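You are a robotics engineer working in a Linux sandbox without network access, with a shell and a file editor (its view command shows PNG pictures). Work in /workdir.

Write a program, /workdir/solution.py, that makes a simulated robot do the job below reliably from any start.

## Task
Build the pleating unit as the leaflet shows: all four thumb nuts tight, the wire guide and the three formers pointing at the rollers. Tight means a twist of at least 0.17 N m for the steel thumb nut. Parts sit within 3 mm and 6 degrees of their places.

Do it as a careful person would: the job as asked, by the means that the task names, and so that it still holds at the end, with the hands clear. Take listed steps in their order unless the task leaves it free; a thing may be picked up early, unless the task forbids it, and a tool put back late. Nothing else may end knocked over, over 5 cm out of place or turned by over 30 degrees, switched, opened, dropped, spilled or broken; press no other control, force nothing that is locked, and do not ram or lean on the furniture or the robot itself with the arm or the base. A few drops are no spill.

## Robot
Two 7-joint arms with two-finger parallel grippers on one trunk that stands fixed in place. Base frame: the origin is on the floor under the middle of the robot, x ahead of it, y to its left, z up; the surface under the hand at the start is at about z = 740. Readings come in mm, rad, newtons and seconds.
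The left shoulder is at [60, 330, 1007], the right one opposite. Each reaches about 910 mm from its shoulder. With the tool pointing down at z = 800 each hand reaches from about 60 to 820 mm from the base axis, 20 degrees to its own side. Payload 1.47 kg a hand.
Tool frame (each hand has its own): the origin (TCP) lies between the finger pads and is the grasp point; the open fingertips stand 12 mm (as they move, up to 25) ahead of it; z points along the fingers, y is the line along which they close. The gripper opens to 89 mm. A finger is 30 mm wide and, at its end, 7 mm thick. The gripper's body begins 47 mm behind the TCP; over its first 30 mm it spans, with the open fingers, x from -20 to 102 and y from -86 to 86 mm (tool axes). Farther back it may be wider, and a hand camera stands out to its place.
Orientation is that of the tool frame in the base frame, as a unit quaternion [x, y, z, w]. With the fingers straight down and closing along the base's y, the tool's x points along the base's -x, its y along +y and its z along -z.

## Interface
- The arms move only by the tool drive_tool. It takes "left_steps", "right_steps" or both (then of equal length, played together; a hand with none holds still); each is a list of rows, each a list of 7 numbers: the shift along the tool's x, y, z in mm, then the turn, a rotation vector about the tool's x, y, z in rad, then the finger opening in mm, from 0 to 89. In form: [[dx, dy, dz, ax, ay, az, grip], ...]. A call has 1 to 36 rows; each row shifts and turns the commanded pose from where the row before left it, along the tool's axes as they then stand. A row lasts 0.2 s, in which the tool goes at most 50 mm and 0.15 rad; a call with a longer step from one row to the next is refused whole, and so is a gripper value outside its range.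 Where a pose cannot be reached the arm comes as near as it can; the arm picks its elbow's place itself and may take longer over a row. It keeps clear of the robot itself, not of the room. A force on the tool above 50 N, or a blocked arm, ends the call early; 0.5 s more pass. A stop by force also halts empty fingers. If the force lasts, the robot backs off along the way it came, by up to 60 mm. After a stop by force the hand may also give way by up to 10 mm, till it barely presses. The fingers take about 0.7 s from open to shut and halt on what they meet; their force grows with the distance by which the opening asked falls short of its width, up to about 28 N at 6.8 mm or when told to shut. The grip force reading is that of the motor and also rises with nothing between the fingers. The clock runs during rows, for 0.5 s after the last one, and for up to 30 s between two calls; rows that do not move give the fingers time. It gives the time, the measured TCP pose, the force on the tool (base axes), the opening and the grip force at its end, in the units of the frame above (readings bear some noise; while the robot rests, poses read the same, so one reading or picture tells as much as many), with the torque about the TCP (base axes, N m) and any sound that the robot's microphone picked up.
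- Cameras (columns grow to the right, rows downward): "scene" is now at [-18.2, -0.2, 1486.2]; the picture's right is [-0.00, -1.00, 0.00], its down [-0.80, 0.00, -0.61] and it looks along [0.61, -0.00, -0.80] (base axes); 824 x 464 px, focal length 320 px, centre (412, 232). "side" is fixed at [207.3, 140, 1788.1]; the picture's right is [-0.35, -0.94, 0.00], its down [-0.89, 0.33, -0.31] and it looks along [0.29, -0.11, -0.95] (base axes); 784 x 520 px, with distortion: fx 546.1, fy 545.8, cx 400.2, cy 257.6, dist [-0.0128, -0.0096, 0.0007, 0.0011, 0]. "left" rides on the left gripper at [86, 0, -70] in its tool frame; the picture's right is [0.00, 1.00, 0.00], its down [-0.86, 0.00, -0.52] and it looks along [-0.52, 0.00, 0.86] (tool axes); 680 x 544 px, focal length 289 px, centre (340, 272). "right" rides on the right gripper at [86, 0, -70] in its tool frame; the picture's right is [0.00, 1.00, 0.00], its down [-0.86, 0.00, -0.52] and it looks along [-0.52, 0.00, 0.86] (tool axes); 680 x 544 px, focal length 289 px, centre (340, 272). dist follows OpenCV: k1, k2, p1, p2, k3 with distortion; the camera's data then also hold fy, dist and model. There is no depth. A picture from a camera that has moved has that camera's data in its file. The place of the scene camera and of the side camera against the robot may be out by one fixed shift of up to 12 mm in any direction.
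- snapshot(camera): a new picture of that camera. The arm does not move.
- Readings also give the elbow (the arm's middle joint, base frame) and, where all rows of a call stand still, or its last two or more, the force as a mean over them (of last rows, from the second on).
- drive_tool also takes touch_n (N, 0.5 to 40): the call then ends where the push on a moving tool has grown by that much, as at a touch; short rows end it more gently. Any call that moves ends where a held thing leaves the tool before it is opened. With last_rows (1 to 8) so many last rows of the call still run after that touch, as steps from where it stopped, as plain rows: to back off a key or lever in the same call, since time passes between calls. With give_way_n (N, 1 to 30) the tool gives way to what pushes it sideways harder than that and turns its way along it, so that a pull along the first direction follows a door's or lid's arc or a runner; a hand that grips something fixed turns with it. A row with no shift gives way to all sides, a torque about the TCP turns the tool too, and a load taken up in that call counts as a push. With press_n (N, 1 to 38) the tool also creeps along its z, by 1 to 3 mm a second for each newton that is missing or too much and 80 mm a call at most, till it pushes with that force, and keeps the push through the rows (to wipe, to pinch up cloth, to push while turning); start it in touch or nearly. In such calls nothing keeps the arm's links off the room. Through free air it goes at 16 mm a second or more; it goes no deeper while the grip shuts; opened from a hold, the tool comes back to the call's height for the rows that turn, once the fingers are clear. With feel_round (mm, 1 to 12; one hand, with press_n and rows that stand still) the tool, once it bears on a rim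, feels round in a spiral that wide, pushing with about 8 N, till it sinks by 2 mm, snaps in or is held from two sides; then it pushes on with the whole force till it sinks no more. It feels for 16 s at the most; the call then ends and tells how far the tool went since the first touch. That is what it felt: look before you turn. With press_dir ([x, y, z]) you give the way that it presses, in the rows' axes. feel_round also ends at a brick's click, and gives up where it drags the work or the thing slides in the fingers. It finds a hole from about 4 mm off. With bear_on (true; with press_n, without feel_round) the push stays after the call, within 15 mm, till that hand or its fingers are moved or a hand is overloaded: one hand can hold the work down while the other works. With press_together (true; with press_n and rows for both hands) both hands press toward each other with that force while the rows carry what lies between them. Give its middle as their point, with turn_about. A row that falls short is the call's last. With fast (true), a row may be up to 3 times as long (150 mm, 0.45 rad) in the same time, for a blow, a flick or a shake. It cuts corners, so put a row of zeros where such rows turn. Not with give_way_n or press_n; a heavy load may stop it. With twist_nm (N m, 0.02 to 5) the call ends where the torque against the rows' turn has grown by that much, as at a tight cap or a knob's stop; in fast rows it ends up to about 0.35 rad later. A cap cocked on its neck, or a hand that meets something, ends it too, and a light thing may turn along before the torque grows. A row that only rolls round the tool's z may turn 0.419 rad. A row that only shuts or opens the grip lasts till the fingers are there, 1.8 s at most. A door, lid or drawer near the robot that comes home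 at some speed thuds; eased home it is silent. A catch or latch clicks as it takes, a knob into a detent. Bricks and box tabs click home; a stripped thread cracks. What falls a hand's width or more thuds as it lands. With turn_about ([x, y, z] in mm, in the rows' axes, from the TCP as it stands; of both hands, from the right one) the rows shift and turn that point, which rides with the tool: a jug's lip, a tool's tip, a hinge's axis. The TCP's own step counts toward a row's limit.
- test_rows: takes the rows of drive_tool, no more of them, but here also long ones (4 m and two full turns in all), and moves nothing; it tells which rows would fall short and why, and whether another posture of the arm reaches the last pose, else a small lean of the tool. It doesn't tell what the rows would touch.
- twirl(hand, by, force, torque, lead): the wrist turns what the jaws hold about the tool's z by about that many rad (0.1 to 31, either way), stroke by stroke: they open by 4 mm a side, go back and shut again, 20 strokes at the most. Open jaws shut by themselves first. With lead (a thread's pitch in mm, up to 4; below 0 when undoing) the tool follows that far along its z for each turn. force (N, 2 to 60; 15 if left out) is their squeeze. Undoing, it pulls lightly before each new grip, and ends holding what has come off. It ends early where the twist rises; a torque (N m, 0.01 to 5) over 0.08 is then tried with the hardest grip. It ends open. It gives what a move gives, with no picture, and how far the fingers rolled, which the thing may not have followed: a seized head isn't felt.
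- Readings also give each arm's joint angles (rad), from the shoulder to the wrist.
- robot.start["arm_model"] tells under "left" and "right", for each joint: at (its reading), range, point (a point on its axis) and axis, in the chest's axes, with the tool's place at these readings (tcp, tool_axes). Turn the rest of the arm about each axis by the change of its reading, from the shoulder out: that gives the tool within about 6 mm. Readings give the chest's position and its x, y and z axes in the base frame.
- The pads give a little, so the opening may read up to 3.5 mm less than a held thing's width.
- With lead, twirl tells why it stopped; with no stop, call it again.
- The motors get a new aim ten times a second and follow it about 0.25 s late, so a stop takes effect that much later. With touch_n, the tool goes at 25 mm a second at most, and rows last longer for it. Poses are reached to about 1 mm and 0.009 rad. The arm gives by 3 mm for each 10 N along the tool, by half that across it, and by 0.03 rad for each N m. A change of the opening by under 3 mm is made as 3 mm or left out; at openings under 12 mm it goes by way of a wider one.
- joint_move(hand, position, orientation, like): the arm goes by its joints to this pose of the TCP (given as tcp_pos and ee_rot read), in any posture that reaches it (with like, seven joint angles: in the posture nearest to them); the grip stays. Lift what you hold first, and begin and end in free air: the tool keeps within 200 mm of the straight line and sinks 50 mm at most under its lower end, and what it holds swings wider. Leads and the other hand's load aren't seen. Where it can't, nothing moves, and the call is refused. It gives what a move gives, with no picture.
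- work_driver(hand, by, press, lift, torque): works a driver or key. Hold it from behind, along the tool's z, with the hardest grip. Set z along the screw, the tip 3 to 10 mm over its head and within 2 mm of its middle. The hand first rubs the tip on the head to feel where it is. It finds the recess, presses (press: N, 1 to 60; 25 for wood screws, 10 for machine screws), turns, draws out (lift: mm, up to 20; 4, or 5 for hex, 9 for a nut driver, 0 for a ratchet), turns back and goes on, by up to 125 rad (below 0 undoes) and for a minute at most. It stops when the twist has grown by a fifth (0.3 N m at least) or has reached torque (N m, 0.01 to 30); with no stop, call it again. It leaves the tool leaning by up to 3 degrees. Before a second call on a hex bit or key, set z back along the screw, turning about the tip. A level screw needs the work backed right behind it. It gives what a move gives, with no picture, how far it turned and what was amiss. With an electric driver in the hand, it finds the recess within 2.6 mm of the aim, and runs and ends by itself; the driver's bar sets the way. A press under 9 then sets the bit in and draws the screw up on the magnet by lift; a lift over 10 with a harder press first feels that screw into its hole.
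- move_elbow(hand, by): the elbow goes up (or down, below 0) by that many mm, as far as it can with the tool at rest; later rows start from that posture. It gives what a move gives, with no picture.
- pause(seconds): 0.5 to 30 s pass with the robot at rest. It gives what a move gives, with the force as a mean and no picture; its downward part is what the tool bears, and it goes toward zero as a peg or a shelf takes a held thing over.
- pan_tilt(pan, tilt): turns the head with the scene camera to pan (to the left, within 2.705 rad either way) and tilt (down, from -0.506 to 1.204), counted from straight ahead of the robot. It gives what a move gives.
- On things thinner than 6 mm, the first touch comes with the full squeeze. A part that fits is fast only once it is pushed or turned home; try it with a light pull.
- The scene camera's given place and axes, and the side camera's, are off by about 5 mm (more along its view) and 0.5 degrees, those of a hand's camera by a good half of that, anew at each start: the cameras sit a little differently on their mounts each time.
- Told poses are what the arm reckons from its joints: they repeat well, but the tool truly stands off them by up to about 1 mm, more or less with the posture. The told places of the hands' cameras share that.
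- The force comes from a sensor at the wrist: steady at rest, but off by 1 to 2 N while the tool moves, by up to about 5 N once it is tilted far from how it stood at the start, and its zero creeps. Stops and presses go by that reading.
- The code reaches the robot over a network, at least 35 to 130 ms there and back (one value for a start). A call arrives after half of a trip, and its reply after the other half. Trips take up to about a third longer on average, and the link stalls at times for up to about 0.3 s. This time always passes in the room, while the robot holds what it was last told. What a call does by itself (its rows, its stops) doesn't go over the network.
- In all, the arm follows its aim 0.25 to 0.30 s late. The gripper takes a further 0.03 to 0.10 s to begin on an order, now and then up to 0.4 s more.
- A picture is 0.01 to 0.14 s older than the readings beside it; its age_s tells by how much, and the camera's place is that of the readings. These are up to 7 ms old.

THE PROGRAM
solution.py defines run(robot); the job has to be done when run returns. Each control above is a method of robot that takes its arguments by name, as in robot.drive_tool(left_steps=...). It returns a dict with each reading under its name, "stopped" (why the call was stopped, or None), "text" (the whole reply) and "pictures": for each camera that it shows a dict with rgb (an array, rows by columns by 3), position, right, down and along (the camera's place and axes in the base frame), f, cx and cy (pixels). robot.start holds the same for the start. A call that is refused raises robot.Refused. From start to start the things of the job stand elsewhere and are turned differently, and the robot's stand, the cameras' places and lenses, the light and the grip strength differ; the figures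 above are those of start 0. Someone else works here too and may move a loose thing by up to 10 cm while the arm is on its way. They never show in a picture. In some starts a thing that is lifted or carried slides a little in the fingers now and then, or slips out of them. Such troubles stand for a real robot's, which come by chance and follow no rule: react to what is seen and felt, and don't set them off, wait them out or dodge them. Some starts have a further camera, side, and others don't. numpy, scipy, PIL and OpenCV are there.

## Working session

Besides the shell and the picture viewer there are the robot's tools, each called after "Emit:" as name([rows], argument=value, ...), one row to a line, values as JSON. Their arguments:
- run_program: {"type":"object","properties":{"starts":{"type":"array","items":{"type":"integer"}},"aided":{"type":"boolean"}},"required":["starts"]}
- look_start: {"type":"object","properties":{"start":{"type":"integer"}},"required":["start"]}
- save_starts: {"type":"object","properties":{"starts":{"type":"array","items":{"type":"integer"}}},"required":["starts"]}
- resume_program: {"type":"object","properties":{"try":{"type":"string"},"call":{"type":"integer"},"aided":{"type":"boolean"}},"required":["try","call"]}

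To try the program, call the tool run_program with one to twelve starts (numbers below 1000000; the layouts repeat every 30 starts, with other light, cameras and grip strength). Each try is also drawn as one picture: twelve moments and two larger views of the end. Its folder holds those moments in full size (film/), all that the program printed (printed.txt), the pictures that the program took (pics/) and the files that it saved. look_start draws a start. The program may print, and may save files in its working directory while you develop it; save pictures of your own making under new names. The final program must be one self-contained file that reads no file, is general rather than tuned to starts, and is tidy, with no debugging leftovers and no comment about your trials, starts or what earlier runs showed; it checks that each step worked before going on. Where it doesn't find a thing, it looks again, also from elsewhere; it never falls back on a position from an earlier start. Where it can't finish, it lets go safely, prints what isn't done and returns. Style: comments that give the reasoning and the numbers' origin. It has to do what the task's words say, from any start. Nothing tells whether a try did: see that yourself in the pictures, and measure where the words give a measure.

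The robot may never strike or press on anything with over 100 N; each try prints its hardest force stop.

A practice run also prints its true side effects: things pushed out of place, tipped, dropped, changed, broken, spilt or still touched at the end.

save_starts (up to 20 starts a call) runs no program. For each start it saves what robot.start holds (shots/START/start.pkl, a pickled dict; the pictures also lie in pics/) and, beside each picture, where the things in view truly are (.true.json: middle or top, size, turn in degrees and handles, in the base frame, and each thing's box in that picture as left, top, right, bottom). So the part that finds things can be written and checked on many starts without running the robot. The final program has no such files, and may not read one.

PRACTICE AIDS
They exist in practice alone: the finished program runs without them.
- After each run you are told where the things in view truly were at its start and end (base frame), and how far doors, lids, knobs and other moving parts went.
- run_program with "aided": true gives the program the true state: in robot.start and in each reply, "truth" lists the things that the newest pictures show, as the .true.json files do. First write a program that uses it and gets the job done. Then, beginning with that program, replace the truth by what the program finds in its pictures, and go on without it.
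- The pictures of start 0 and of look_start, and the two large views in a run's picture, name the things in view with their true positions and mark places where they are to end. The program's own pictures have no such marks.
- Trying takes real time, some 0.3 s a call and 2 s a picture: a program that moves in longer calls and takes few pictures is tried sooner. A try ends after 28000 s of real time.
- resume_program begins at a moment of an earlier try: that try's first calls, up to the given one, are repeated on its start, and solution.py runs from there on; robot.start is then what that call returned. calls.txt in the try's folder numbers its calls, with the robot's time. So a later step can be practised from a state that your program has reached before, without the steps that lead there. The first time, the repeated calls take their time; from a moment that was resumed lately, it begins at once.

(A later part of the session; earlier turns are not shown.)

```bash
cd /workdir && cat src/f_plan.py
```

```text
# ---------------------------------------------------------------- choosing grips

FLOOR_GAP = 2.3              # under the fingers: the arm is off by 1 mm, and so may the part's height be


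@dataclass(eq=False)
class Seat:
    """A part's place in the unit, in the plate's frame."""
    kind: Kind
    T: np.ndarray
    entry: float             # how far over its seat the part's underside meets the stud or peg
    name: str


def build_order():
    """The leaflet's steps. Within a step the order is free."""
    ends = {"left": STUD_Y, "right": -STUD_Y}
    crosswise = np.pi / 2 * Z
    base = PLATE_TOP + 0.5       # the face lies that much over the bevelled edge that pictures show

    def saddles(kind, foot, height):
        return [Seat(kind, pose((NIP_X, y, base + foot + height / 2), crosswise),
                     STUD_TOP - base - foot, f"{side} {kind.name}") for side, y in ends.items()]

    def roller(kind, axis):
        # The journals (10 mm thick) have to pass between the studs from their tops on.
        return [Seat(kind, pose((NIP_X, 0, base + axis), crosswise), STUD_TOP - base - axis + 5, kind.name)]

    nuts = [Seat(NUT, pose((x, y, base + 77)), STUD_TOP - base - 70, f"{row} {side} thumb nut")
            for row, x in zip(("near", "far"), STUD_X) for side, y in ends.items()]
    formers = [[Seat(kind, pose((PEG_X, y, base), -crosswise), PEG_TOP - base, kind.name)]
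               for kind, y in ((PURPLE_FORMER, -66), (GREEN_FORMER, -22), (YELLOW_FORMER, 22), (WIRE_GUIDE, 66))]
    return [saddles(GOLD_SADDLE, 0, 22), roller(BARE_ROLLER, 22), saddles(BLACK_SADDLE, 22, 32),
            roller(RED_ROLLER, 54), saddles(BLUE_SADDLE, 54, 16), nuts, *formers]


@dataclass
class Grip:
    G: np.ndarray            # the tool's pose in the part's frame
    width: float
    cost: float
    square: bool = True      # the pads lie flat on the part, so its pose in the hand is known


def square_grips(kind):
    """All ways to pinch a kind's main solid flat on: closing axis, lean about it, depth and sideways offset."""
    centre, half = kind.shape.solids[0].box
    half = abs(centre[:3, :3]) @ half
    # Costs only rank the grips: 0 for the plain one from above, more for each thing that makes it less sure.
    closing = {"saddle": ((0, 0), (1, 1.5), (2, 1.5)), "former": ((0, 0), (1, 1.5), (2, 1.5)),
               "roller": ((1, 0),), "nut": ((0, 0), (2, 1.5))}[kind.family]
    near = (0, -7, 7, -11, 11)
    asides = {"roller": (0,), "former": near, "nut": (*near, 15), "saddle": (*near, -20, 20)}[kind.family]
    for axis, cost in closing:
        width = 2 * half[axis] + (axis == 2) * {"former": 3, "nut": 4}.get(kind.family, 0)   # blade or collar
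        # Points of the pinched face; on a round part, of the line that the pads touch.
        extent = half * (np.arange(3) != axis)
        extent *= {"nut": 0.7 if axis == 2 else Z, "roller": X}.get(kind.family, 1)    # 0.7: within the collar
        face = np.stack(np.meshgrid(*(np.linspace(-e, e, int(e) + 1) for e in extent)), -1).reshape(-1, 3)
        home = -Z if axis != 2 else -X
        for y, lean in product((np.eye(3)[axis], -np.eye(3)[axis]), np.radians(np.arange(-180, 180, 7.5))):
            z = pose(turn=lean * y)[:3, :3] @ home
            x = np.cross(y, z)
            # Leant far, a finger's corner would meet the table unless the finger is set aside.
            for aside in asides:
                under = face[abs(face @ x - aside) < 13]
                if not len(under):
                    continue
                first = (under @ z).min()
                # Depth of the pads past the first point they cover. 13 mm holds well.
                for depth in (11, 9, 7, 5, 4) if kind.family == "roller" else (18, 13, 11, 9, 7):
                    at = centre[:3, 3] + aside * x + (first + depth - tip_reach(width)) * z
                    price = cost + 0.008 * aside ** 2 + 0.15 * max(0, 13 - depth) + 0.01 * abs(18 - depth)
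                    if kind.family == "roller" and depth < 9:      # only good for fetching it nearer
                        price += 3
                    yield Grip(pose_of_axes(at, x, y, z), width, price), aside, depth


def grips_for(kind):
    """The square grips, and askew ones for fetching a part from where no square one fits."""
    grips = []
    for grip, aside, depth in square_grips(kind):
        grips.append(grip)
        if kind.family in ("former", "saddle") and depth == 13 and grip.width < 40 and abs(aside) != 7:
            # Far away, a lean across the pads may be the only one that gains reach.
            pads = pose((0, 0, tip_reach(grip.width) - 6))
            for roll in (-0.39, -0.26, -0.13, 0.13, 0.26, 0.39):
                G = grip.G @ pads @ pose(turn=roll * X) @ inv(pads)
                grips.append(Grip(G, grip.width, grip.cost + 3 + 8 * abs(roll), square=False))
        if kind is NUT and grip.width == NUT_HEIGHT and depth in (9, 13) and abs(grip.G[0, 2]) > 0.6:
            # A nut that has rolled up against something is pinched along that thing; the pads turn it.
            for skew in (-1.1, -0.75, -0.4, 0.4, 0.75, 1.1):
                across = NUT_WIDTH * abs(np.sin(skew)) + NUT_HEIGHT * np.cos(skew)
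                G = pose(turn=skew * X) @ at_height(grip.G, 0)
                grips.append(Grip(G, across, grip.cost + 3, square=False))
    return grips


def same_poses(kind, T):
    """The poses that a round part at T may as well be taken to have."""
    if kind is NUT:
        return [T @ pose(turn=a * Z) for a in np.arange(0, np.pi, np.pi / 12)]
    if kind.family == "roller":
        return [T @ pose(turn=a * X) for a in np.radians(np.arange(-45, 46, 3.75))]
    return [T]


def nearest_twin(kind, T, other):
    """The pose that looks the same as T and is turned least against the other."""
    T = min((T @ twin for twin in kind.twins), key=lambda T: angle(T, other))
    if kind.family in ("nut", "roller"):
        a, b = (P[:3, 2 if kind is NUT else 0] for P in (other, T))
        if a @ b > 0.5:
            T = shifted(pose(turn=np.cross(a, b)) @ shifted(other, -other[:3, 3]), T[:3, 3])
    return T


@dataclass
class Plan:
    """One move of one part."""
    hand: Hand
    part: Part
    grip: Grip
    G: np.ndarray            # the tool's pose in the frame of the part as it lies
    opening: float           # of the fingers on their way in
    cost: float
    seat: Seat = None        # where it goes: a seat, or a spot on the table
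    goal: np.ndarray = None  # the tool's pose there, for a seat in the plate's frame
    drop: float = 0.0        # how far over its place the part has to be let go
    plate: np.ndarray = None     # the plate's pose as it was last seen from over the seat

    @property
    def seated(self):
        """The part's pose in its seat, in the plate's frame."""
        return self.goal @ inv(self.G)


class Planner:
    """Chooses hand, grip and place, such that the arm reaches and the hand touches nothing else."""

    def __init__(self, world, hands):
        self.world, self.hands = world, hands
        self.grips = {kind.name: grips_for(kind) for kind in KINDS}
        self.failed = []         # (hand, tool pose) of grips that didn't work

    @staticmethod
    def room(tool, openings, obstacles, floor):
        """Least gap round the hand, down at the part and on its straight way there."""
        if min(lowest(tool, opening) for opening in openings) < floor + FLOOR_GAP:
            return -1.0
        gap = clearance([b for opening in openings for b in hand_boxes(tool, opening)], obstacles)
        if gap > 0:
            way = [b for back in (20, 45, 75, 110) for b in hand_boxes(tool @ pose((0, 0, -back)), max(openings))]
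            gap = min(gap, clearance(way, obstacles))
        return gap

    def pick_room(self, plan):
        """Least gap to other things. It is below 0 too if the hand would meet the part before the pads do."""
        part, grip, tool = plan.part, plan.grip, plan.part.T @ plan.G
        if part.kind.family == "former" and clearance(hand_boxes(tool, grip.width + 5), part.boxes()[1:]) < 0:
            return -1.0
        if not grip.square and clearance(hand_boxes(tool, plan.opening), part.boxes()) < 1.5:
            return -1.0
        floor = self.world.floor(part.T[:3, 3])
        return self.room(tool, (grip.width, plan.opening), self.world.obstacles(but=part), floor)

    def picks(self, part, hands=None):
        """Ways to take the part up, cheapest first; room round the hand isn't checked yet."""
        grips = self.grips[part.kind.name]
        G = np.array([g.G for g in grips])
        plans = []
        for T in same_poses(part.kind, part.T):
            tools = T @ G
            lean = np.arccos(np.clip(-tools[:, 2, 2], -1, 1))
            # The camera stands out on the tool's +x side and mustn't be leant toward the table.
            level = (abs(tools[:, 2, 1]) < 0.4) | (part.kind.family == "roller")
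            usable = (lean < 1.2) & (tools[:, 2, 0] > -0.5) & level
            for i in np.flatnonzero(usable):
                if lowest(tools[i], grips[i].width) < TABLE + FLOOR_GAP:
                    continue
                own_lean = np.arccos(np.clip(-grips[i].G[2, 2], -1, 1))
                if part.kind.family == "roller" and own_lean > 0.55:
                    continue
                for hand in hands or self.hands:
                    if hand.spare_reach(tools[i]) > 5:
                        cost = grips[i].cost + 3 * lean[i] + 3 * own_lean * (part.kind.family == "roller")
                        cost += 0.15 * abs(hand.last_joint(tools[i])) + 0.3 * (hand.spare_reach(tools[i]) < 20)
                        cost += 2 * sum(h is hand and distance(F, tools[i]) < 12 and angle(F, tools[i]) < 0.3
                                        for h, F in self.failed)
                        plans.append(Plan(hand, part, grips[i], inv(part.T) @ tools[i], 0, cost))
        return sorted(plans, key=lambda p: p.cost)

    def can_pick(self, plan):
        tool = plan.part.T @ plan.G
        return plan.hand.reaches(tool) and plan.hand.reaches(backed_off(tool)) and self.has_room(plan)

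    def has_room(self, plan):
        """Also sets the opening: as wide as there is room for."""
        for spare, needed in ((18, 4.0), (11, 2.5), (7, 1.5)):
            plan.opening = min(WIDE, plan.grip.width + spare)
            if self.pick_room(plan) > needed:
                return True
        return False

    def can_seat(self, plan, seat):
        """Checks that the hand can bring the part to the seat in this grip, and notes how."""
        kind, hand, grip = seat.kind, plan.hand, plan.grip
        if not grip.square:
            return False
        if kind is NUT:      # it is turned about the tool's z, so it must be held on that axis
            if np.linalg.norm(grip.G[:2, 3]) > 0.1 or grip.G[2, 2] > -0.999:
                return False
            goals = [seat.T @ pose(turn=a * Z) @ grip.G for a in (np.pi / 2, -np.pi / 2)]
            goals = [g for g in goals if g[0, 0] > 0]
        else:
            goals = [seat.T @ twin @ grip.G for twin in kind.twins]
        plate, obstacles = self.world.plate, self.world.obstacles(but=plan.part)
        fallen = [p for p in self.world.loose if p is not plan.part and self.world.on_plate(p.T)]
        if clearance(kind.shape.boxes(plate @ seat.T), [b for p in fallen for b in p.boxes()]) < 0:
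            return False
        for goal in sorted(goals, key=lambda g: abs(hand.last_joint(plate @ g))):
            tool = plate @ goal
            if tool[2, 2] > -0.85 or not (hand.reaches(tool) and hand.reaches(shifted(tool, (seat.entry + 14) * Z))):
                continue
            # A saddle slides down its studs by itself, so it may be let go a little early.
            for drop in range(0, 13, 2) if kind.family == "saddle" else (0,):
                if self.room(shifted(tool, drop * Z), (grip.width + 7,), obstacles, TABLE + PLATE_TOP) > 1.2:
                    plan.seat, plan.goal, plan.drop = seat, goal, drop
                    return True
        return False

    def direct(self, parts, seats, hands=None):
        """The best way to take one of the parts straight to one of the seats, or None."""
        best, tried = None, {}
        for plan in sorted((p for part in parts for p in self.picks(part, hands)), key=lambda p: p.cost):
            if plan.cost > (best.cost if best else 3.6):
                break
            key = (plan.hand.side, id(plan.grip))
            if key not in tried:
                near = sorted(seats, key=lambda s: -plan.hand.sign * s.T[1, 3])
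                tried[key] = any(self.can_seat(plan, seat) for seat in near) and (plan.seat, plan.goal, plan.drop)
            if tried[key] and self.can_pick(plan):
                plan.seat, plan.goal, plan.drop = tried[key]
                plan.cost += 0.1 * plan.drop + 0.4 * (plan.opening < min(WIDE, plan.grip.width + 12))
                if best is None or plan.cost < best.cost:
                    best = plan
        return best

    def spots(self, part, towards):
        """Free places on the table in easy reach, the roomiest and nearest first."""
        x0, _, y0, y1 = self.world.area(90)
        x, y = np.meshgrid(np.arange(max(x0, 340), 640, 25), np.arange(max(y0, -430), min(y1, 430), 25))
        grid = np.column_stack([x.ravel(), y.ravel(), np.full(x.size, TABLE + 8)])
        free = np.min([np.linalg.norm(np.maximum(abs(apply(inv(B), grid)) - half, 0), axis=1)
                       for B, half in self.world.obstacles(but=part)], 0)
        size = np.linalg.norm(part.kind.shape.corners(np.eye(4))[:, :2], axis=1).max()
        cost = (np.linalg.norm(grid - towards, axis=1) + 0.3 * np.linalg.norm(grid - part.T[:3, 3], axis=1)
                - 6 * np.minimum(free - size, 35))
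        order = [i for i in np.argsort(cost) if free[i] > min(size, 60) + 8]
        kept = []
        for i in order:
            if all(np.linalg.norm(grid[i] - k) > 45 for k in kept):
                kept.append(grid[i] * (1, 1, 0) + TABLE * Z)
        return kept

    def put_downs(self, plan, rest, towards):
        """Poses of the part on the table, resting that way, that this grip allows."""
        part, hand, shape = plan.part, plan.hand, plan.part.kind.shape
        obstacles = self.world.obstacles(but=part)
        yaws = np.arange(0, 2 * np.pi, np.pi / 6)
        for spot in self.spots(part, towards):
            poses = [pose(spot, yaw * Z) @ rest for yaw in yaws]
            for T in sorted(poses, key=lambda T: abs(hand.last_joint(T @ plan.G))):
                tool = shifted(T @ plan.G, plan.drop * Z)
                if not (hand.reaches(tool) and hand.reaches(backed_off(tool))):
                    continue
                gap = self.room(tool, (plan.grip.width, min(WIDE, plan.grip.width + 14)), obstacles, TABLE - 1)
                if gap > 10 and clearance(shape.boxes(T), obstacles) > 12:
                    yield T

    def turnings(self, parts, turns):
        """Picks after which a part can be set down that many regrips from upright, each with that rest."""
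        found = []
        for part in (p for p in parts if p.kind.turns(p.T) > turns - 1):     # never farther from upright
            kind = part.kind
            rests = [resting(kind.shape, up) for up, t in kind.all_ups if t == turns]
            for plan in self.picks(part):
                if (kind.family, turns) in (("roller", 0), ("nut", 1)):      # a round part rests on any side
                    up = -plan.G[:3, 2] * ((1, 1, 0) if kind is NUT else (0, 1, 1))
                    rests = [resting(kind.shape, up)] if np.linalg.norm(up) > 0.35 else []
                for rest in rests:
                    tool = rest @ plan.G
                    drop = max(0, FLOOR_GAP - 0.5 - lowest(tool, plan.grip.width))
                    # A nut is too small for the fingers to clear the table both before and after a quarter turn.
                    if tool[2, 2] < -0.35 and abs(tool[2, 1]) < 0.4 and drop <= 10 * (kind is NUT):
                        cost = plan.cost + 4 * np.arccos(min(1, -tool[2, 2])) ** 2 + 0.5 * drop
                        found.append((cost, plan, rest, drop))
        for _, plan, rest, drop in sorted(found, key=lambda f: f[0]):
            if self.can_pick(plan):
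                plan.drop = drop
                yield plan, rest

    def relay(self, parts, seats):
        """A way to set a part down where it can be taken to a seat from, or at least nearer to upright."""
        towards = min(((self.world.plate @ s.T)[:3, 3] for s in seats),
                      key=lambda at: np.linalg.norm(at - parts[0].T[:3, 3]))
        towards = np.array([towards[0] - 180, 0.6 * towards[1], TABLE])
        for turns in (0, 1, 2):
            for plan, rest in islice(self.turnings(parts, turns), 8):
                for T in islice(self.put_downs(plan, rest, towards), 24):
                    # A part never lands exactly as meant, so the next move must allow for 0.1 rad either way.
                    landings = [pose(T[:3, 3], turn * Z) @ shifted(T, -T[:3, 3]) for turn in (-0.1, 0.1)]
                    if all(self.leads_on(plan.part, landing, seats, turns) for landing in landings):
                        plan.goal = shifted(T @ plan.G, plan.drop * Z)
                        return plan
        return None

    def leads_on(self, part, T, seats, turns):
        """Whether the part, if it lay at T, could be taken to a seat or turned nearer to upright."""
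        lying, part.T = part.T, T
        try:
            if turns:
                return any(next(self.turnings([part], fewer), None) for fewer in range(turns))
            plan = self.direct([part], seats)
            return plan is not None and plan.cost < 2.2
        finally:
            part.T = lying


def backed_off(tool):
    """The pose on the tool's own axis from which the hand looks at a part and travels."""
    return tool @ pose((0, 0, -np.clip((TRAVEL - tool[2, 3]) / -tool[2, 2], 0, 150)))
```

```bash
cd /workdir && cat src/a_head.py src/e_hand.py
```

```text
"""Builds the pleating unit as its leaflet shows.

Order: gold saddles, bare roller, black saddles, red roller, blue saddles, four
thumb nuts, then the three formers and the wire guide.

All seeing is done with the hand cameras, by laying models of the parts over the
pictures: colour gives a first guess, edges the exact pose. A hole clears its stud by
only half a millimetre, so the cameras are first calibrated on the base plate, and each
part is lined up in one picture that shows both it and the plate. It is lowered by
touch and looked at in its seat before the next one is fetched. A part that has been
moved or has fallen is searched for, and turned upright by setting it down and
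gripping it anew.

Units: mm, rad, N, s. Poses are 4 x 4 matrices. Sizes and colours of the things were
measured in hand-camera pictures; figures of the robot come from its description.
"""
import re
from dataclasses import dataclass, field
from functools import lru_cache
from itertools import cycle, islice, product

import cv2
import numpy as np
from scipy.optimize import least_squares
from scipy.spatial.transform import Rotation

TABLE = 740.0                # height of the table, from the task's description
SIDES = {"left": 1, "right": -1}
X, Y, Z = np.eye(3)


# ---------------------------------------------------------------- poses

def pose(at=(0, 0, 0), turn=(0, 0, 0)):
    """A pose from a place and a rotation vector."""
    T = np.eye(4)
    T[:3, :3] = cv2.Rodrigues(np.asarray(turn, float))[0]
    T[:3, 3] = at
    return T


def pose_of_axes(at, x, y, z):
    T = np.eye(4)
    T[:3] = np.column_stack([x, y, z, at])
    return T


def inv(T):
    out = np.eye(4)
    out[:3, :3] = T[:3, :3].T
    out[:3, 3] = -T[:3, 3] @ T[:3, :3]
    return out


def apply(T, points):
    return np.asarray(points, float) @ T[:3, :3].T + T[:3, 3]


def shifted(T, by):
    """The pose moved along the base axes."""
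    out = T.copy()
    out[:3, 3] += by
    return out


def at_height(T, z):
    return shifted(T, (z - T[2, 3]) * Z)


def rotvec(T):
    return Rotation.from_matrix(T[:3, :3]).as_rotvec()


def heading(v):
    return np.arctan2(v[1], v[0])


def wrap(turn):
    return (turn + np.pi) % (2 * np.pi) - np.pi


def unit(v):
    return v / (np.linalg.norm(v, axis=-1, keepdims=True) + 1e-12)


def distance(A, B):
    return np.linalg.norm(A[:3, 3] - B[:3, 3])


def angle(A, B):
    return np.arccos(np.clip((np.sum(A[:3, :3] * B[:3, :3]) - 1) / 2, -1, 1))


def downward(at, yaw):
    """Fingers straight down; at yaw 0 the camera is on the robot's side of the hand."""
    return pose(at, yaw * Z) @ np.diag([-1.0, 1, -1, 1])


# ---------------------------------------------------------------- moving a hand

TRAVEL = TABLE + 160         # TCP height at which fingers and a held part clear the studs by 20 mm
WIDE = 89.0                  # the gripper's full opening


class Trouble(Exception):
    """A step did not work; the job puts things in order and tries again."""


class Slipped(Trouble):
    """The held part has left the fingers."""


def between(A, B, share):
    """The pose that share of the way from A to B."""
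    T = A @ pose(turn=share * rotvec(inv(A) @ B))
    T[:3, 3] = A[:3, 3] + share * (B[:3, 3] - A[:3, 3])
    return T


def lean_and_yaw(T):
    """A tool pose as a lean (rotation vector, level) from fingers-down, and the yaw before that lean."""
    axis = np.cross(-Z, T[:3, 2])
    lean = unit(axis) * np.arctan2(np.linalg.norm(axis), -T[2, 2])
    return lean, heading(-(pose(turn=-lean) @ T)[:3, 0])


def hand_boxes(T, opening):
    return [(T @ B, half) for B, half in finger_boxes(opening) + BODY_BOXES]


@lru_cache(maxsize=None)
def hand_corners(opening):
    signs = np.array(list(product((-1, 1), repeat=3)))
    return np.vstack([apply(B, signs * half) for B, half in hand_boxes(np.eye(4), opening)])


def lowest(tools, opening):
    """The height of the hand's lowest corner, for one tool pose or a stack of them."""
    return (tools[..., 2, :3] @ hand_corners(float(opening)).T).min(-1) + tools[..., 2, 3]


class Hand:
    """One arm with its gripper and camera."""

    def __init__(self, robot, side, state):
        self.robot, self.side, self.sign = robot, side, SIDES[side]
        self.state = state       # the latest readings, shared by both hands
        self.shoulder = np.add(state["chest position"], robot.start["arm_model"][side]["point"][0])
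        self.home = downward((360, 440 * self.sign, TABLE + 270), self.sign * np.pi / 2)
        self.aim = self.tool     # the commanded pose, which rows start from
        self.grip = WIDE
        self.mount = self.tint = None    # its camera's true seat and colour cast
        self.plate = None                # the plate's pose as this arm reckons it
        self.held = self.hold = None     # the part in the fingers, and its pose in the tool frame
        self.parked = False

    def read(self, name):
        return self.state[f"{self.side}_{name}"]

    @property
    def tool(self):
        return pose(self.read("tcp_pos"), Rotation.from_quat(self.read("ee_rot")).as_rotvec())

    # ---- what the arm can do

    def bearing(self, T):
        """Direction from the shoulder to the wrist."""
        return heading(apply(T, (0, 0, -247)) - self.shoulder)

    def last_joint(self, T):
        """Joint 7 with the elbow up: it is at its end (3.05) when the camera faces the elbow."""
        return wrap(self.sign * (lean_and_yaw(T)[1] - self.bearing(T)) - np.pi)

    def spare_reach(self, T):
        """From the arm model: the wrist lies 247 mm behind the TCP and 76 mm aside, 649 mm out at most."""
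        x, y, z = apply(inv(T), self.shoulder)
        return 649 - np.hypot(np.hypot(x, y) - 76, z + 247)

    def reaches(self, T):
        """A quick judgement for planning; the bounds are those within which test_rows finds no fault."""
        outward, wrist = unit((T[:3, 3] - self.shoulder)[:2]), apply(T, (0, 0, -247))[:2]
        own_shoulder, other_hand = self.shoulder[:2], self.home[:2, 3] * (1, -1)
        return (self.spare_reach(T) > 5 and abs(self.last_joint(T)) < 2.55 and T[:2, 2] @ outward > -0.45
                and np.linalg.norm(wrist - own_shoulder) > 240 and np.linalg.norm(wrist - other_hand) > 230
                and (wrist[0] > 230 or self.sign * wrist[1] > 200))      # clear of the trunk

    def manages(self, poses):
        """Asks the arm whether it can follow these poses from the posture that it is in."""
        poses = poses[::-1][::len(poses) // 36 + 1][::-1]
        try:
            return self.robot.test_rows(**self.rows(poses))["text"].startswith("every row is in reach")
        except self.robot.Refused:
            return False

    @property
    def wound_up(self):
        """Over many moves the arm can drift out of its elbow-up posture and toward its joints' ends."""
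        joints = self.read("joint angles")
        return max(abs(joints[0]), abs(joints[2])) > 1.8 or abs(joints[6] - self.last_joint(self.tool)) > 0.8

    def drawn_in(self, T, reach):
        """The pose, moved level toward the shoulder till it is within that distance."""
        out = (T[:3, 3] - self.shoulder) * (1, 1, 0)
        return shifted(T, -unit(out) * max(0, np.linalg.norm(out) - reach))

    def within_reach(self, T):
        """The nearest pose to look from, if T itself is too far out."""
        poses = [self.drawn_in(T, reach) for reach in range(760, 500, -5)]
        return next((T for T in poses if self.spare_reach(T) > 8), poses[-1])

    def sweep(self, start, goal, joint, step):
        """Poses along a straight way; the hand turns the way that keeps joint 7 (now `joint`) in range."""
        (lean0, yaw0), (lean1, yaw1) = lean_and_yaw(start), lean_and_yaw(goal)
        joint = joint + wrap(self.last_joint(start) - joint)
        turn = self.sign * (self.last_joint(goal) - joint) + wrap(self.bearing(goal) - self.bearing(start))
        turn += wrap(yaw1 - yaw0 - turn)
        if abs(wrap(turn)) < 0.1:
            turn = wrap(turn)
        # A row may go 50 mm and turn 0.15 rad; easing in and out peaks at 1.5 times the mean pace.
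        count = max(distance(start, goal) / step, (abs(turn) + np.linalg.norm(lean1 - lean0)) / 0.14)
        count = int(1.5 * count) + 1
        t = np.arange(1, count + 1) / count
        return [shifted(pose(turn=lean0 + s * (lean1 - lean0)) @ downward((0, 0, 0), yaw0 + s * turn),
                        start[:3, 3] + s * (goal[:3, 3] - start[:3, 3])) for s in t * t * (3 - 2 * t)]

    def route(self, goals, step=48):
        poses, joint = [self.aim], self.read("joint angles")[6]
        for goal in goals:
            poses += self.sweep(poses[-1], goal, joint, step)
            joint = self.last_joint(goal)
        return poses[1:]

    # ---- commands

    def call(self, control, **arguments):
        try:
            reply = getattr(self.robot, control)(**arguments)
        except self.robot.Refused as refusal:
            raise Trouble(f"{control} was refused: {refusal}") from refusal
        self.state.update({k: v for k, v in reply.items() if k != "pictures"})
        self.parked = False
        return reply["stopped"]

    def rows(self, poses):
        steps = [inv(A) @ B for A, B in zip([self.aim] + poses, poses)]
        return {f"{self.side}_steps": [[*np.round(S[:3, 3], 4).tolist(), *np.round(rotvec(S), 6).tolist(), self.grip]
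                                       for S in steps]}

    def follow(self, poses, rest=0, **options):
        """Drives through the poses, a row each. Gives why it was stopped, or None."""
        poses = list(poses) + [poses[-1]] * rest
        for first in range(0, len(poses), 36):
            batch = poses[first:first + 36]
            stopped = self.call("drive_tool", **self.rows(batch), **options)
            miss = distance(batch[-1], self.tool)
            if not stopped and miss > 15 and "press_n" not in options:
                stopped = "it fell short"
            # The commanded pose isn't told. A stop resets it; in free air it is where the tool stands.
            self.aim = self.tool if stopped or miss > 5 and not options else batch[-1]
            if self.held and ("left the tool" in (stopped or "") or self.read("opening") < 8):
                name, self.held = self.held.kind.name, None
                raise Slipped(f"the {name} slipped out of the fingers")
            if stopped:
                return stopped
        if not options:
            self.aim = between(self.aim, self.tool, 0.3)
        return None

    def go(self, *goals, rest=1):
        """A move through free air."""
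        stopped = self.follow(self.route(goals), rest)
        if stopped:
            raise Trouble(f"the {self.side} hand was stopped on its way: {stopped}")

    def line(self, goal, step):
        count = int(np.ceil(max(distance(self.aim, goal) / step, angle(self.aim, goal) / 0.1, 1)))
        return [between(self.aim, goal, (i + 1) / count) for i in range(count)]

    def rise(self):
        """Straight up to the travelling height."""
        if self.aim[2, 3] < TRAVEL - 1:
            self.follow(self.line(at_height(self.aim, TRAVEL), 20))

    def creep(self, by, force, step=5.0):
        """Shifts the hand slowly till it is there or touches. Gives how much of the way is left."""
        goal = shifted(self.aim, by)
        end = self.tool[:3, 3] + by
        stopped = self.follow(self.line(goal, step), touch_n=force)
        return max(0.01, (end - self.tool[:3, 3]) @ unit(by)) if stopped else 0.0

    def feel_round(self):
        """Pushes down lightly and searches in a small spiral till the held part sinks."""
        self.follow([self.aim] * 10, press_n=8, press_dir=(-self.tool[2, :3]).tolist(), feel_round=3)
        self.creep(-3 * Z, 0.5, step=0.5)        # a stop by touch takes the push off again
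        self.aim = self.tool

    def settle(self, goal, point):
        """Brings a point of the tool frame to its goal as exactly as the arm allows.

        The arm leaves out moves under about 1 mm, so each correction is made as a small detour.
        """
        for attempt in range(6):
            miss = apply(goal, point) - apply(self.tool, point)
            turn = angle(goal, self.tool)
            if np.linalg.norm(miss[:2]) < 0.25 + 0.06 * attempt and abs(miss[2]) < 1.2 and turn < 0.012:
                break
            end = self.aim @ inv(self.tool) @ goal if turn >= 0.012 else shifted(self.aim, miss)
            detour = shifted(end, (2.5, 2.5, 2.5))
            if self.follow(self.line(detour, 10) + [detour, end], rest=2):
                raise Trouble("the hand was stopped while lining up")

        self.grip = float(np.clip(opening, 0, WIDE))
        self.call("drive_tool", **{f"{self.side}_steps": [[0, 0, 0, 0, 0, 0, self.grip]]})

    def unwind(self):
        """Goes home by the joints, into the posture with the elbow up and joint 7 far from its ends."""
        # A move by the joints may sink by 50 mm, so it starts that much over the travelling height.
        up = at_height(self.aim, max(self.aim[2, 3], TRAVEL + 60))
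        routes = [self.route([T]) for T in (self.drawn_in(up, 520), self.within_reach(up), up)]
        if self.aim[2, 3] < TRAVEL + 55:
            self.follow(next(filter(self.manages, routes), routes[-1]))
        like = [-self.sign * self.bearing(self.home), -0.3, 0, 2.2, 0, 1.3, self.last_joint(self.home)]
        for _ in range(2):
            try:
                self.call("joint_move", hand=self.side, like=[float(q) for q in like],
                          position=self.home[:3, 3].tolist(),
                          orientation=Rotation.from_matrix(self.home[:3, :3]).as_quat().tolist())
                break
            except Trouble:      # the swing would be too wide: first as near as rows can bring it
                self.follow(self.route([self.home]))
        self.aim = self.tool

    def snap(self):
        picture = self.robot.snapshot(camera=self.side)["pictures"][self.side]
        return View(picture, self.tool[:3, 3], max(self.read("opening"), 0), self.mount, self.tint)
```

```bash
cd /workdir && cat src/d_world.py; cat dev/build.py; cat tmp/nl.sh; ls runs | tail -20
```

```text
# ---------------------------------------------------------------- the things on the table

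LEAFLET = Shape().prism(rectangle(0, 12, -212, 212), 0, 305, STEEL)   # A3 on a board; origin at its foot
LEAFLET_LEAN = 0.52
# The rack's two slots are 68 mm apart and hold a roller's axis 24 mm over the table.
RACK = (Shape().prism(rectangle(-72, 72, -10, 10), 0, 8, STEEL)
        .prism(rectangle(52, 72, -58, 58), 0, 20, STEEL).prism(rectangle(-72, -52, -58, 58), 0, 20, STEEL))
RACK_SLOT, RACK_AXIS = 34.0, 24.0


def find_plate(views, share):
    """The rough pose at which the plate's outline takes in the most slate and the least bare table.

    None if less than that share of its face shows.
    """
    cell = 2.5
    x, y = np.meshgrid(np.arange(330, 900, cell), np.arange(-400, 500, cell))    # where both arms can work
    grid = np.stack([x, y, np.full(x.shape, TABLE + PLATE_TOP)], -1)
    votes = np.zeros(x.shape)
    for view in views:
        pixels = view.project(grid)
        paint = view.look_up(view.paint, pixels)
        seen = view.inside(pixels) & view.look_up(view.open, pixels)
        votes += seen * ((paint == SLATE) + 0.7 * (paint == BLACK) - (paint == BARE))    # in shadow, slate is black
    around = grid[:125, :125, :2] - grid[62, 62, :2]
    best = (share * 4 * np.prod(PLATE_HALF), None)
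    for yaw in np.arange(-1.0, 1.0, 0.025):      # the pegs are on the robot's side
        within = PLATE_HALF - abs(around @ pose(turn=yaw * Z)[:2, :2])
        stencil = np.clip(within.min(-1) / cell + 0.5, 0, 1)
        _, area, _, (column, row) = cv2.minMaxLoc(cv2.filter2D(np.clip(votes, -1, 1), -1, stencil) * cell ** 2)
        if area > best[0]:
            best = (area, at_height(pose(grid[row, column], yaw * Z), TABLE))
    return best[1]


def find_leaflet(views, plate):
    """The leaflet stands behind the plate: white just inside its edges, bare table just outside."""
    along, up = np.linspace(-205, 205, 30), np.linspace(8, 120, 12)
    probes = [np.vstack([np.column_stack([0 * along + min(d, 0), along, 0 * along + max(d, 0)])]
                        + [np.column_stack([0 * up, 0 * up + s * (210 - d), up]) for s in (-1, 1)])
              for d in (5, -6)]
    grid = np.stack(np.meshgrid(np.arange(150, 330, 3), np.arange(-140, 141, 5), [0]), -1).reshape(-1, 3)
    best = (-np.inf, None)
    for yaw in np.arange(-0.2, 0.201, 0.02):
        lean = pose(turn=yaw * Z) @ pose(turn=LEAFLET_LEAN * Y)
        score = 0
        for probe, wanted in zip(probes, (STEEL, BARE)):
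            points = apply(plate, grid[:, None] + apply(lean, probe))
            for view in views:
                pixels = view.project(points)
                score = score + (view.inside(pixels) & view.look_up(view.open & (view.paint == wanted), pixels)).sum(1)
        if score.max() > best[0]:
            best = (score.max(), plate @ shifted(lean, grid[score.argmax()]))
    return best[1]


def calibrate(views, plate):
    """Finds how one hand's camera truly sits, from views of the plate at several turns of the hand.

    The mount is off by about 3 mm and 0.3 degrees, each told pose by a few tenths of a mm.
    Gives the mount, the plate's pose as this arm reckons it, and the median miss in pixels.
    """
    spread = np.r_[[8, 8, 0.05], [4] * 3, [0.008] * 3, np.tile([0.3] * 3 + [0.001] * 3, len(views))]

    def unpack(x):
        x = x * spread
        T = pose(plate[:3, 3] + (x[0], x[1], 0), rotvec(plate) + x[2] * Z)
        return T, pose(x[3:6], x[6:9]), [pose(d[:3], d[3:]) for d in x[9:].reshape(-1, 6)]

    def misses(x):
        T, mount, slips = unpack(x)
        out = []
        for view, slip, (at, normal, found) in zip(views, slips, matches):
            view.place(mount @ slip)
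            out.append(((found - view.project(apply(T, at))) * normal).sum(1))
        return np.concatenate(out)

    def cost(x):
        scale = max(0.3, span / 5)
        miss = misses(x) / scale
        return np.r_[np.sign(miss) * np.sqrt(np.log1p(miss ** 2)) * scale, 0.5 * x]

    x = np.zeros(len(spread))
    for span in (16, 10, 6, 3, 2, 1.5):
        T, mount, slips = unpack(x)
        matches = []
        for view, slip in zip(views, slips):
            view.place(mount @ slip)
            at, along = view.edge_points(PLATE, T)
            if span > 3:     # at first only the outline, which nothing else resembles
                outline = np.max(abs(at[:, :2]) - PLATE_HALF, 1) > -1
                at, along = at[outline], along[outline]
            normal, found, slope = view.match_edges(T, at, along, span)
            matches.append((at[slope > 8], normal[slope > 8], found[slope > 8]))
        x = least_squares(cost, x, max_nfev=8).x
    T, mount, _ = unpack(x)
    return mount, T, np.median(abs(misses(x)))


@dataclass(eq=False)
class Part:
    """One sighting of a part."""
    kind: Kind
    T: np.ndarray
    propped: bool = False    # it lies on or against something else, so no resting pose fits
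    quality: float = 0.0
    view: View = None        # the last view that bore it out
    stamp: int = 0

    def boxes(self):
        return self.kind.shape.boxes(self.T)

    def range(self, view):
        return np.linalg.norm(view.eye - self.T[:3, 3])

    def sureness(self):
        """From afar, or with a free pose, a model fits other things too."""
        return self.quality - 0.1 * self.propped - self.range(self.view) / 1500


class World:
    """What is known of the table: plate, leaflet, rack, the loose parts and the fitted ones."""

    def __init__(self, plate, leaflet):
        self.plate, self.leaflet, self.rack = plate, leaflet, None
        self.rack_range = np.inf     # from how far off the rack's place was seen
        self.loose, self.fitted = [], []
        self.clock = 0
        self.dropped = set()     # kinds of which a part may have fallen over

    def area(self, margin=0):
        """The table's top, which is 1200 x 840 mm with the plate in its middle."""
        x, y = self.plate[:2, 3]
        return x - 400 + margin, x + 410 - margin, y - 588 + margin, y + 588 - margin

    def floor(self, at):
        on_plate = (abs(apply(inv(self.plate), at)[:2]) < PLATE_HALF).all()
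        return TABLE + PLATE_TOP * on_plate

    def on_plate(self, T):
        return self.floor(T[:3, 3]) > TABLE

    def of_kind(self, kind):
        return [p for p in self.loose if p.kind is kind]

    def hiders(self, plate):
        """Shapes and poses of the fitted parts, with the plate taken to be at that pose."""
        return [(part.kind.shape, plate @ inv(self.plate) @ part.T) for part in self.fitted]

    def forget(self, part):
        """Drops this sighting. If a later view has borne the part out, that sighting stays."""
        self.loose = [p for p in self.loose if p is not part]

    def obstacles(self, but=None):
        """Boxes round everything, but for one loose part or the loose parts of one kind."""
        boxes = PLATE.boxes(self.plate) + LEAFLET.boxes(self.leaflet)
        if self.rack is not None:
            boxes += RACK.boxes(self.rack)
        parts = [p for p in self.loose if p is not but and p.kind is not but] + self.fitted
        return boxes + [b for p in parts for b in p.boxes()]

    def read(self, view, doubted=None):
        """Updates the loose parts from a view: follows the known ones, then explains what is left."""
        self.clock += 1
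        classes = np.where(view.showing(self.area()), view.paint, UNSEEN).astype(np.uint8)
        classes[view.outline(LEAFLET, self.leaflet, 6)] = UNSEEN
        # What is known to be there is masked only where it shows its own colours: a part may lie in front.
        posts = Shape()
        posts.solids = PLATE.solids[1:]
        face = cv2.erode(view.outline(PLATE, self.plate).astype(np.uint8), np.ones((7, 7))) > 0
        dull = np.isin(classes, (STEEL, BLACK, BARE, SLATE))
        classes[view.outline(posts, self.plate, 2) & dull] = UNSEEN
        classes[view.outline(PLATE, self.plate, 3) & ~face & (classes == STEEL)] = UNSEEN
        for part in self.fitted:
            classes[view.outline(part.kind.shape, part.T, 3) & (dull | (classes == part.kind.paint))] = UNSEEN
        for kind in KINDS:
            if kind is NUT and self.rack is not None:
                classes[view.outline(RACK, self.rack, 2) & (classes == STEEL)] = UNSEEN
            for part in self.of_kind(kind):
                self.follow(view, part, classes, part is doubted)
            wanted = kind.count - sum(p.kind is kind for p in self.fitted)
            if sum(p.stamp == self.clock for p in self.of_kind(kind)) < wanted:
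                self.search(view, kind, classes, len(self.of_kind(kind)) < wanted and kind in self.dropped)
            # More of a kind than there are: the least sure one is something else.
            for part in sorted(self.of_kind(kind), key=Part.sureness, reverse=True)[wanted:]:
                self.loose.remove(part)
            for part in self.of_kind(kind):
                classes[view.outline(kind.shape, part.T, 2)] = UNSEEN
                if kind.family == "roller":
                    self.note_rack(part)

    def note_rack(self, roller):
        """A roller at rack height tells where the rack is: the bare one has the nearer slot."""
        if abs(roller.T[2, 3] - TABLE - RACK_AXIS) < 0.1 and roller.range(roller.view) < self.rack_range:
            self.rack_range = roller.range(roller.view)
            across = roller.T[:3, 1] * np.sign(roller.T[0, 1])
            towards = 1 if roller.kind is BARE_ROLLER else -1
            self.rack = at_height(shifted(roller.T, towards * RACK_SLOT * across), TABLE)

    def judge(self, view, kind, T, propped, classes, spans=(5, 3, 2, 1.5)):
        """Refines a pose. Gives the part with its quality (0 to 1), and its share in view."""
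        guesses, likely = [T], T[2, 3]
        if kind.family == "roller" and not propped:
            # It lies on the floor or in the rack; from afar, its place tells which better than its size does.
            levels = (self.floor(T[:3, 3]) + 16, TABLE + RACK_AXIS)
            likely = levels[self.rack is None or bool(distance(T, self.rack) < 80)]
            # Bare flanks are fainter than their highlights, so close guesses are tried.
            spans = (2.5, 2, 1.5)
            guesses = [pose(view.on_level(view.project(T[:3, 3]), z), (heading(T[:3, 0]) + a) * Z) @ pose(y * Y)
                       for z in levels for y in (0, -1.7, 1.7, -3.4, 3.4) for a in (0, -0.025, 0.025)]
        spread = (5, 5, 5, 0.15, 0.15, 0.15) if propped else (5, 5, 0, 0, 0, 0.15)
        T, support = max((view.fit(kind.shape, T, spread, spans=spans) for T in guesses),
                         key=lambda fit: fit[1] - 0.06 * (abs(fit[0][2, 3] - likely) > 1))
        right, _, share = view.agreement(kind.shape, T, classes)
        lowest = kind.shape.corners(T)[:, 2].min()
        solid = PLATE.boxes(self.plate)[:1]
        if kind is NUT and self.rack is not None:    # the rack is steel too, and its ends resemble a nut
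            solid += RACK.boxes(self.rack)
        sunk = clearance(kind.shape.boxes(T), solid) < -8
        # A blade that mirrors the table may leave hardly any colour to see; then the edges must be plain.
        sound = (min(right, support) > 0.4 or support > 0.8) and lowest > TABLE - 4 and not sunk
        if propped and kind.turns(T) % 1 == 0 and lowest < self.floor(T[:3, 3]) + 4:
            sound = False        # it is as good as resting, and the resting pose is the surer one
        quality = sound * max((right + support) / 2, support - 0.12)
        return Part(kind, T, propped, quality, view, self.clock), share

    def follow(self, view, part, classes, doubted):
        """Bears a known part out, or forgets it where bare table shows."""
        kind = part.kind
        right, bare, share = view.agreement(kind.shape, part.T, classes)
        if share < 0.5:          # too little to judge by, but it mustn't be taken for another part
            if right > 0.55:
                classes[view.outline(kind.shape, part.T, 4)] = UNSEEN
            return
        there = right > 0.55 and not doubted
        # If it is still there, only a whole view from about as near can better the sighting.
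        afresh = not there or share > 0.9 and part.range(view) < 1.15 * part.range(part.view)
        poses = kind.lookalikes(part.T) if part.T[2, 2] > 0.99 else [part.T]
        found = [self.judge(view, kind, T, part.propped, classes)[0] for T in poses if afresh]
        found = [new for new in found if new.quality > max(0.6, part.quality - (0.1 if there else 0.2))]
        patch = view.outline(kind.shape, part.T, 4) & (classes == kind.paint)
        if doubted and kind in self.dropped and patch.sum() > 30:      # which way up it lies is judged anew
            found += self.explain(view, kind, classes, np.argwhere(patch).mean(0)[::-1], patch.sum(), True)
        if found:
            new = self.likeliest(view, found)
            turned = kind.family == "former" and angle(new.T, part.T) > 0.3
            if turned and right > 0.55 and part.range(part.view) < 1.3 * part.range(view):
                # A blade seen edge-on hardly shows, so the earlier view has a say too.
                old = self.judge(view, kind, part.T, part.propped, classes)[0]
                new = max(new, old, key=lambda p: sum(v.evidence_near(kind.shape, p.T) for v in (view, part.view)))
            self.loose[self.loose.index(part)] = new
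            classes[view.outline(kind.shape, new.T, 2)] = UNSEEN
        elif there:
            part.stamp = self.clock
            classes[view.outline(kind.shape, part.T, 3)] = UNSEEN
        elif bare > 0.5 and (kind.paint != STEEL or view.evidence(kind.shape, part.T) < 0):
            self.forget(part)    # seen aslant, steel can take the table's colour, so its edges must be gone too

    def search(self, view, kind, classes, dropped):
        """Tries the kind's poses on each unexplained patch of its colour."""
        mask = (classes == kind.paint).astype(np.uint8)
        if kind.paint in (STEEL, BLACK):     # drop the thin rims that blur draws round other things
            mask = cv2.morphologyEx(cv2.morphologyEx(mask, cv2.MORPH_OPEN, np.ones((3, 3))),
                                    cv2.MORPH_CLOSE, np.ones((3, 3)))
        else:                                # a blade or tube may cut a block's patch in two
            mask = cv2.morphologyEx(mask, cv2.MORPH_CLOSE, np.ones((9, 9)))
        count, labels, stats, middles = cv2.connectedComponentsWithStats(mask)
        least, most = {"roller": (1500, 16000), "saddle": (500, 6000), "nut": (120, 2500),
                       "former": (60, 2500)}[kind.family]     # mm^2 that such a patch can have
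        for k in 1 + np.argsort(-stats[1:count, cv2.CC_STAT_AREA]):
            at = view.on_level(middles[k], TABLE + 15)
            depth = (at - view.eye) @ view.camera[:3, 2]
            area = np.count_nonzero(classes[labels == k] == kind.paint)
            if depth < 520 and least < area * (depth / view.focal) ** 2 < most:
                found = self.explain(view, kind, classes, middles[k], area, dropped)
                if found:
                    new = self.likeliest(view, found)
                    rivals = [p for p in self.loose if p.stamp < self.clock and clearance(p.boxes(), new.boxes()) < -4]
                    if not any(p.quality > new.quality and p.range(p.view) < new.range(view) for p in rivals):
                        self.loose = [p for p in self.loose if p not in rivals] + [new]
                    classes[view.outline(kind.shape, new.T, 2)] = UNSEEN

    @staticmethod
    def guesses(view, kind, classes, pixel, area, rest, floor):
        """The turns and places at which a resting pose best covers the patch."""
        reach, step = (45, 0.08) if kind.family == "roller" else (16, 0.2)
        lift = (rest @ kind.shape.solids[0].box[0])[:3, 3]
        at = view.on_level(pixel, floor + lift[2])
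        halves = any(np.allclose(rest @ twin, HALF_TURNS[1] @ rest, atol=0.01) for twin in kind.twins)
        yaws = [0.0] if kind is NUT and abs(rest[2, 2]) > 0.9 else np.arange(0, np.pi * (2 - halves), step)
        slid = [view.slide(kind.shape, pose(at, yaw * Z) @ shifted(rest, -lift), classes, area, reach) for yaw in yaws]
        best = sorted(slid, key=lambda g: -g[0])[:3 if rest[2, 2] > 0.9 else 16]   # tumbled, its patch says less
        slid = [view.slide(kind.shape, T, classes, area, 6) for _, T in best]
        return [T for score, T in slid if score > 0.25]

    def explain(self, view, kind, classes, pixel, area, dropped):
        """The poses that explain a patch. Only a dropped part can lie otherwise than upright."""
        def judged(poses, propped, spans):
            parts = [self.judge(view, kind, T, propped, classes, spans) for T in poses]
            return [part for part, share in parts if share > 0.6 and part.quality > 0.62 + 0.1 * part.propped]

        floor = self.floor(view.on_level(pixel, TABLE + 20)) + 5 * (kind.family == "roller")
        rests = kind.rests if kind in self.dropped else kind.rests[:1]
        poses = [T for rest in rests for T in self.guesses(view, kind, classes, pixel, area, rest, floor)]
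        found = judged(poses, False, (7, 4, 3, 2, 1.5))
        # A thin tube adds little to a patch, so the best guesses may all point the wrong way.
        upright = [part.T for part in found if part.T[2, 2] > 0.99]
        found += judged([other for T in upright for other in kind.lookalikes(T)[1:]], False, (5, 3, 2, 1.5))
        if dropped and not any(part.quality > 0.85 for part in found):
            poses += [T for rest in rests for T in self.guesses(view, kind, classes, pixel, area, rest, floor + 35)[:1]]
            poses = sorted(poses, key=lambda T: -view.agreement(kind.shape, T, classes)[0])[:8]
            leans = [0 * X] + [s * axis for s in (-0.3, 0.3) for axis in (X, Y, Z)]
            found += judged([T @ pose(turn=lean) for T in poses for lean in leans], True, (12, 8, 5, 3, 2, 1.5))
        return found

    def likeliest(self, view, found):
        """A free pose can always fit a little better than a resting one, so it needs something to lean on."""
        def handicap(part):
            if not part.propped:
                return 0.0
            return 0.05 if clearance(part.boxes(), self.obstacles(but=part.kind)) < 4 else 0.15

        best = max(p.quality - handicap(p) for p in found)
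        close = [p for p in found if p.quality - handicap(p) > best - 0.05]
        return max(close, key=lambda p: view.evidence(p.kind.shape, p.T) * (1 - 3 * handicap(p)))


import glob,sys
src=''.join(open(f).read() for f in sorted(glob.glob('/workdir/src/*.py')))
if 'final' in sys.argv:
    src=''.join(l for l in src.splitlines(True) if not l.rstrip().endswith('#D'))
else:
    src+=open('/workdir/dev/hook.py').read()
    for a in sys.argv[1:]: src+='\n'+a+'\n'
compile(src,'solution.py','exec'); open('/workdir/solution.py','w').write(src); print(len(src.splitlines()),'lines')
awk '/PLAN thumb/{f=1} f' runs/$1/log.txt | grep -E "PLAN|TROUB|DEVDROP|UNMAN|\] seat|STOP|gripped" | sed -E 's/np.float64//g; s/array//g; s/([0-9]\.[0-9]{2})[0-9]+/\1/g; s/thumb nut/nut/g' | cut -c1-175 | sed -n "$2"
021_start56
021_start58
021_start59
021_start73
021_start80
022_start100
022_start104
022_start106
022_start117
022_start92
022_start95
023_start117
024_start100
024_start106
024_start121
024_start123
024_start128
024_start131
024_start137
024_start142
```

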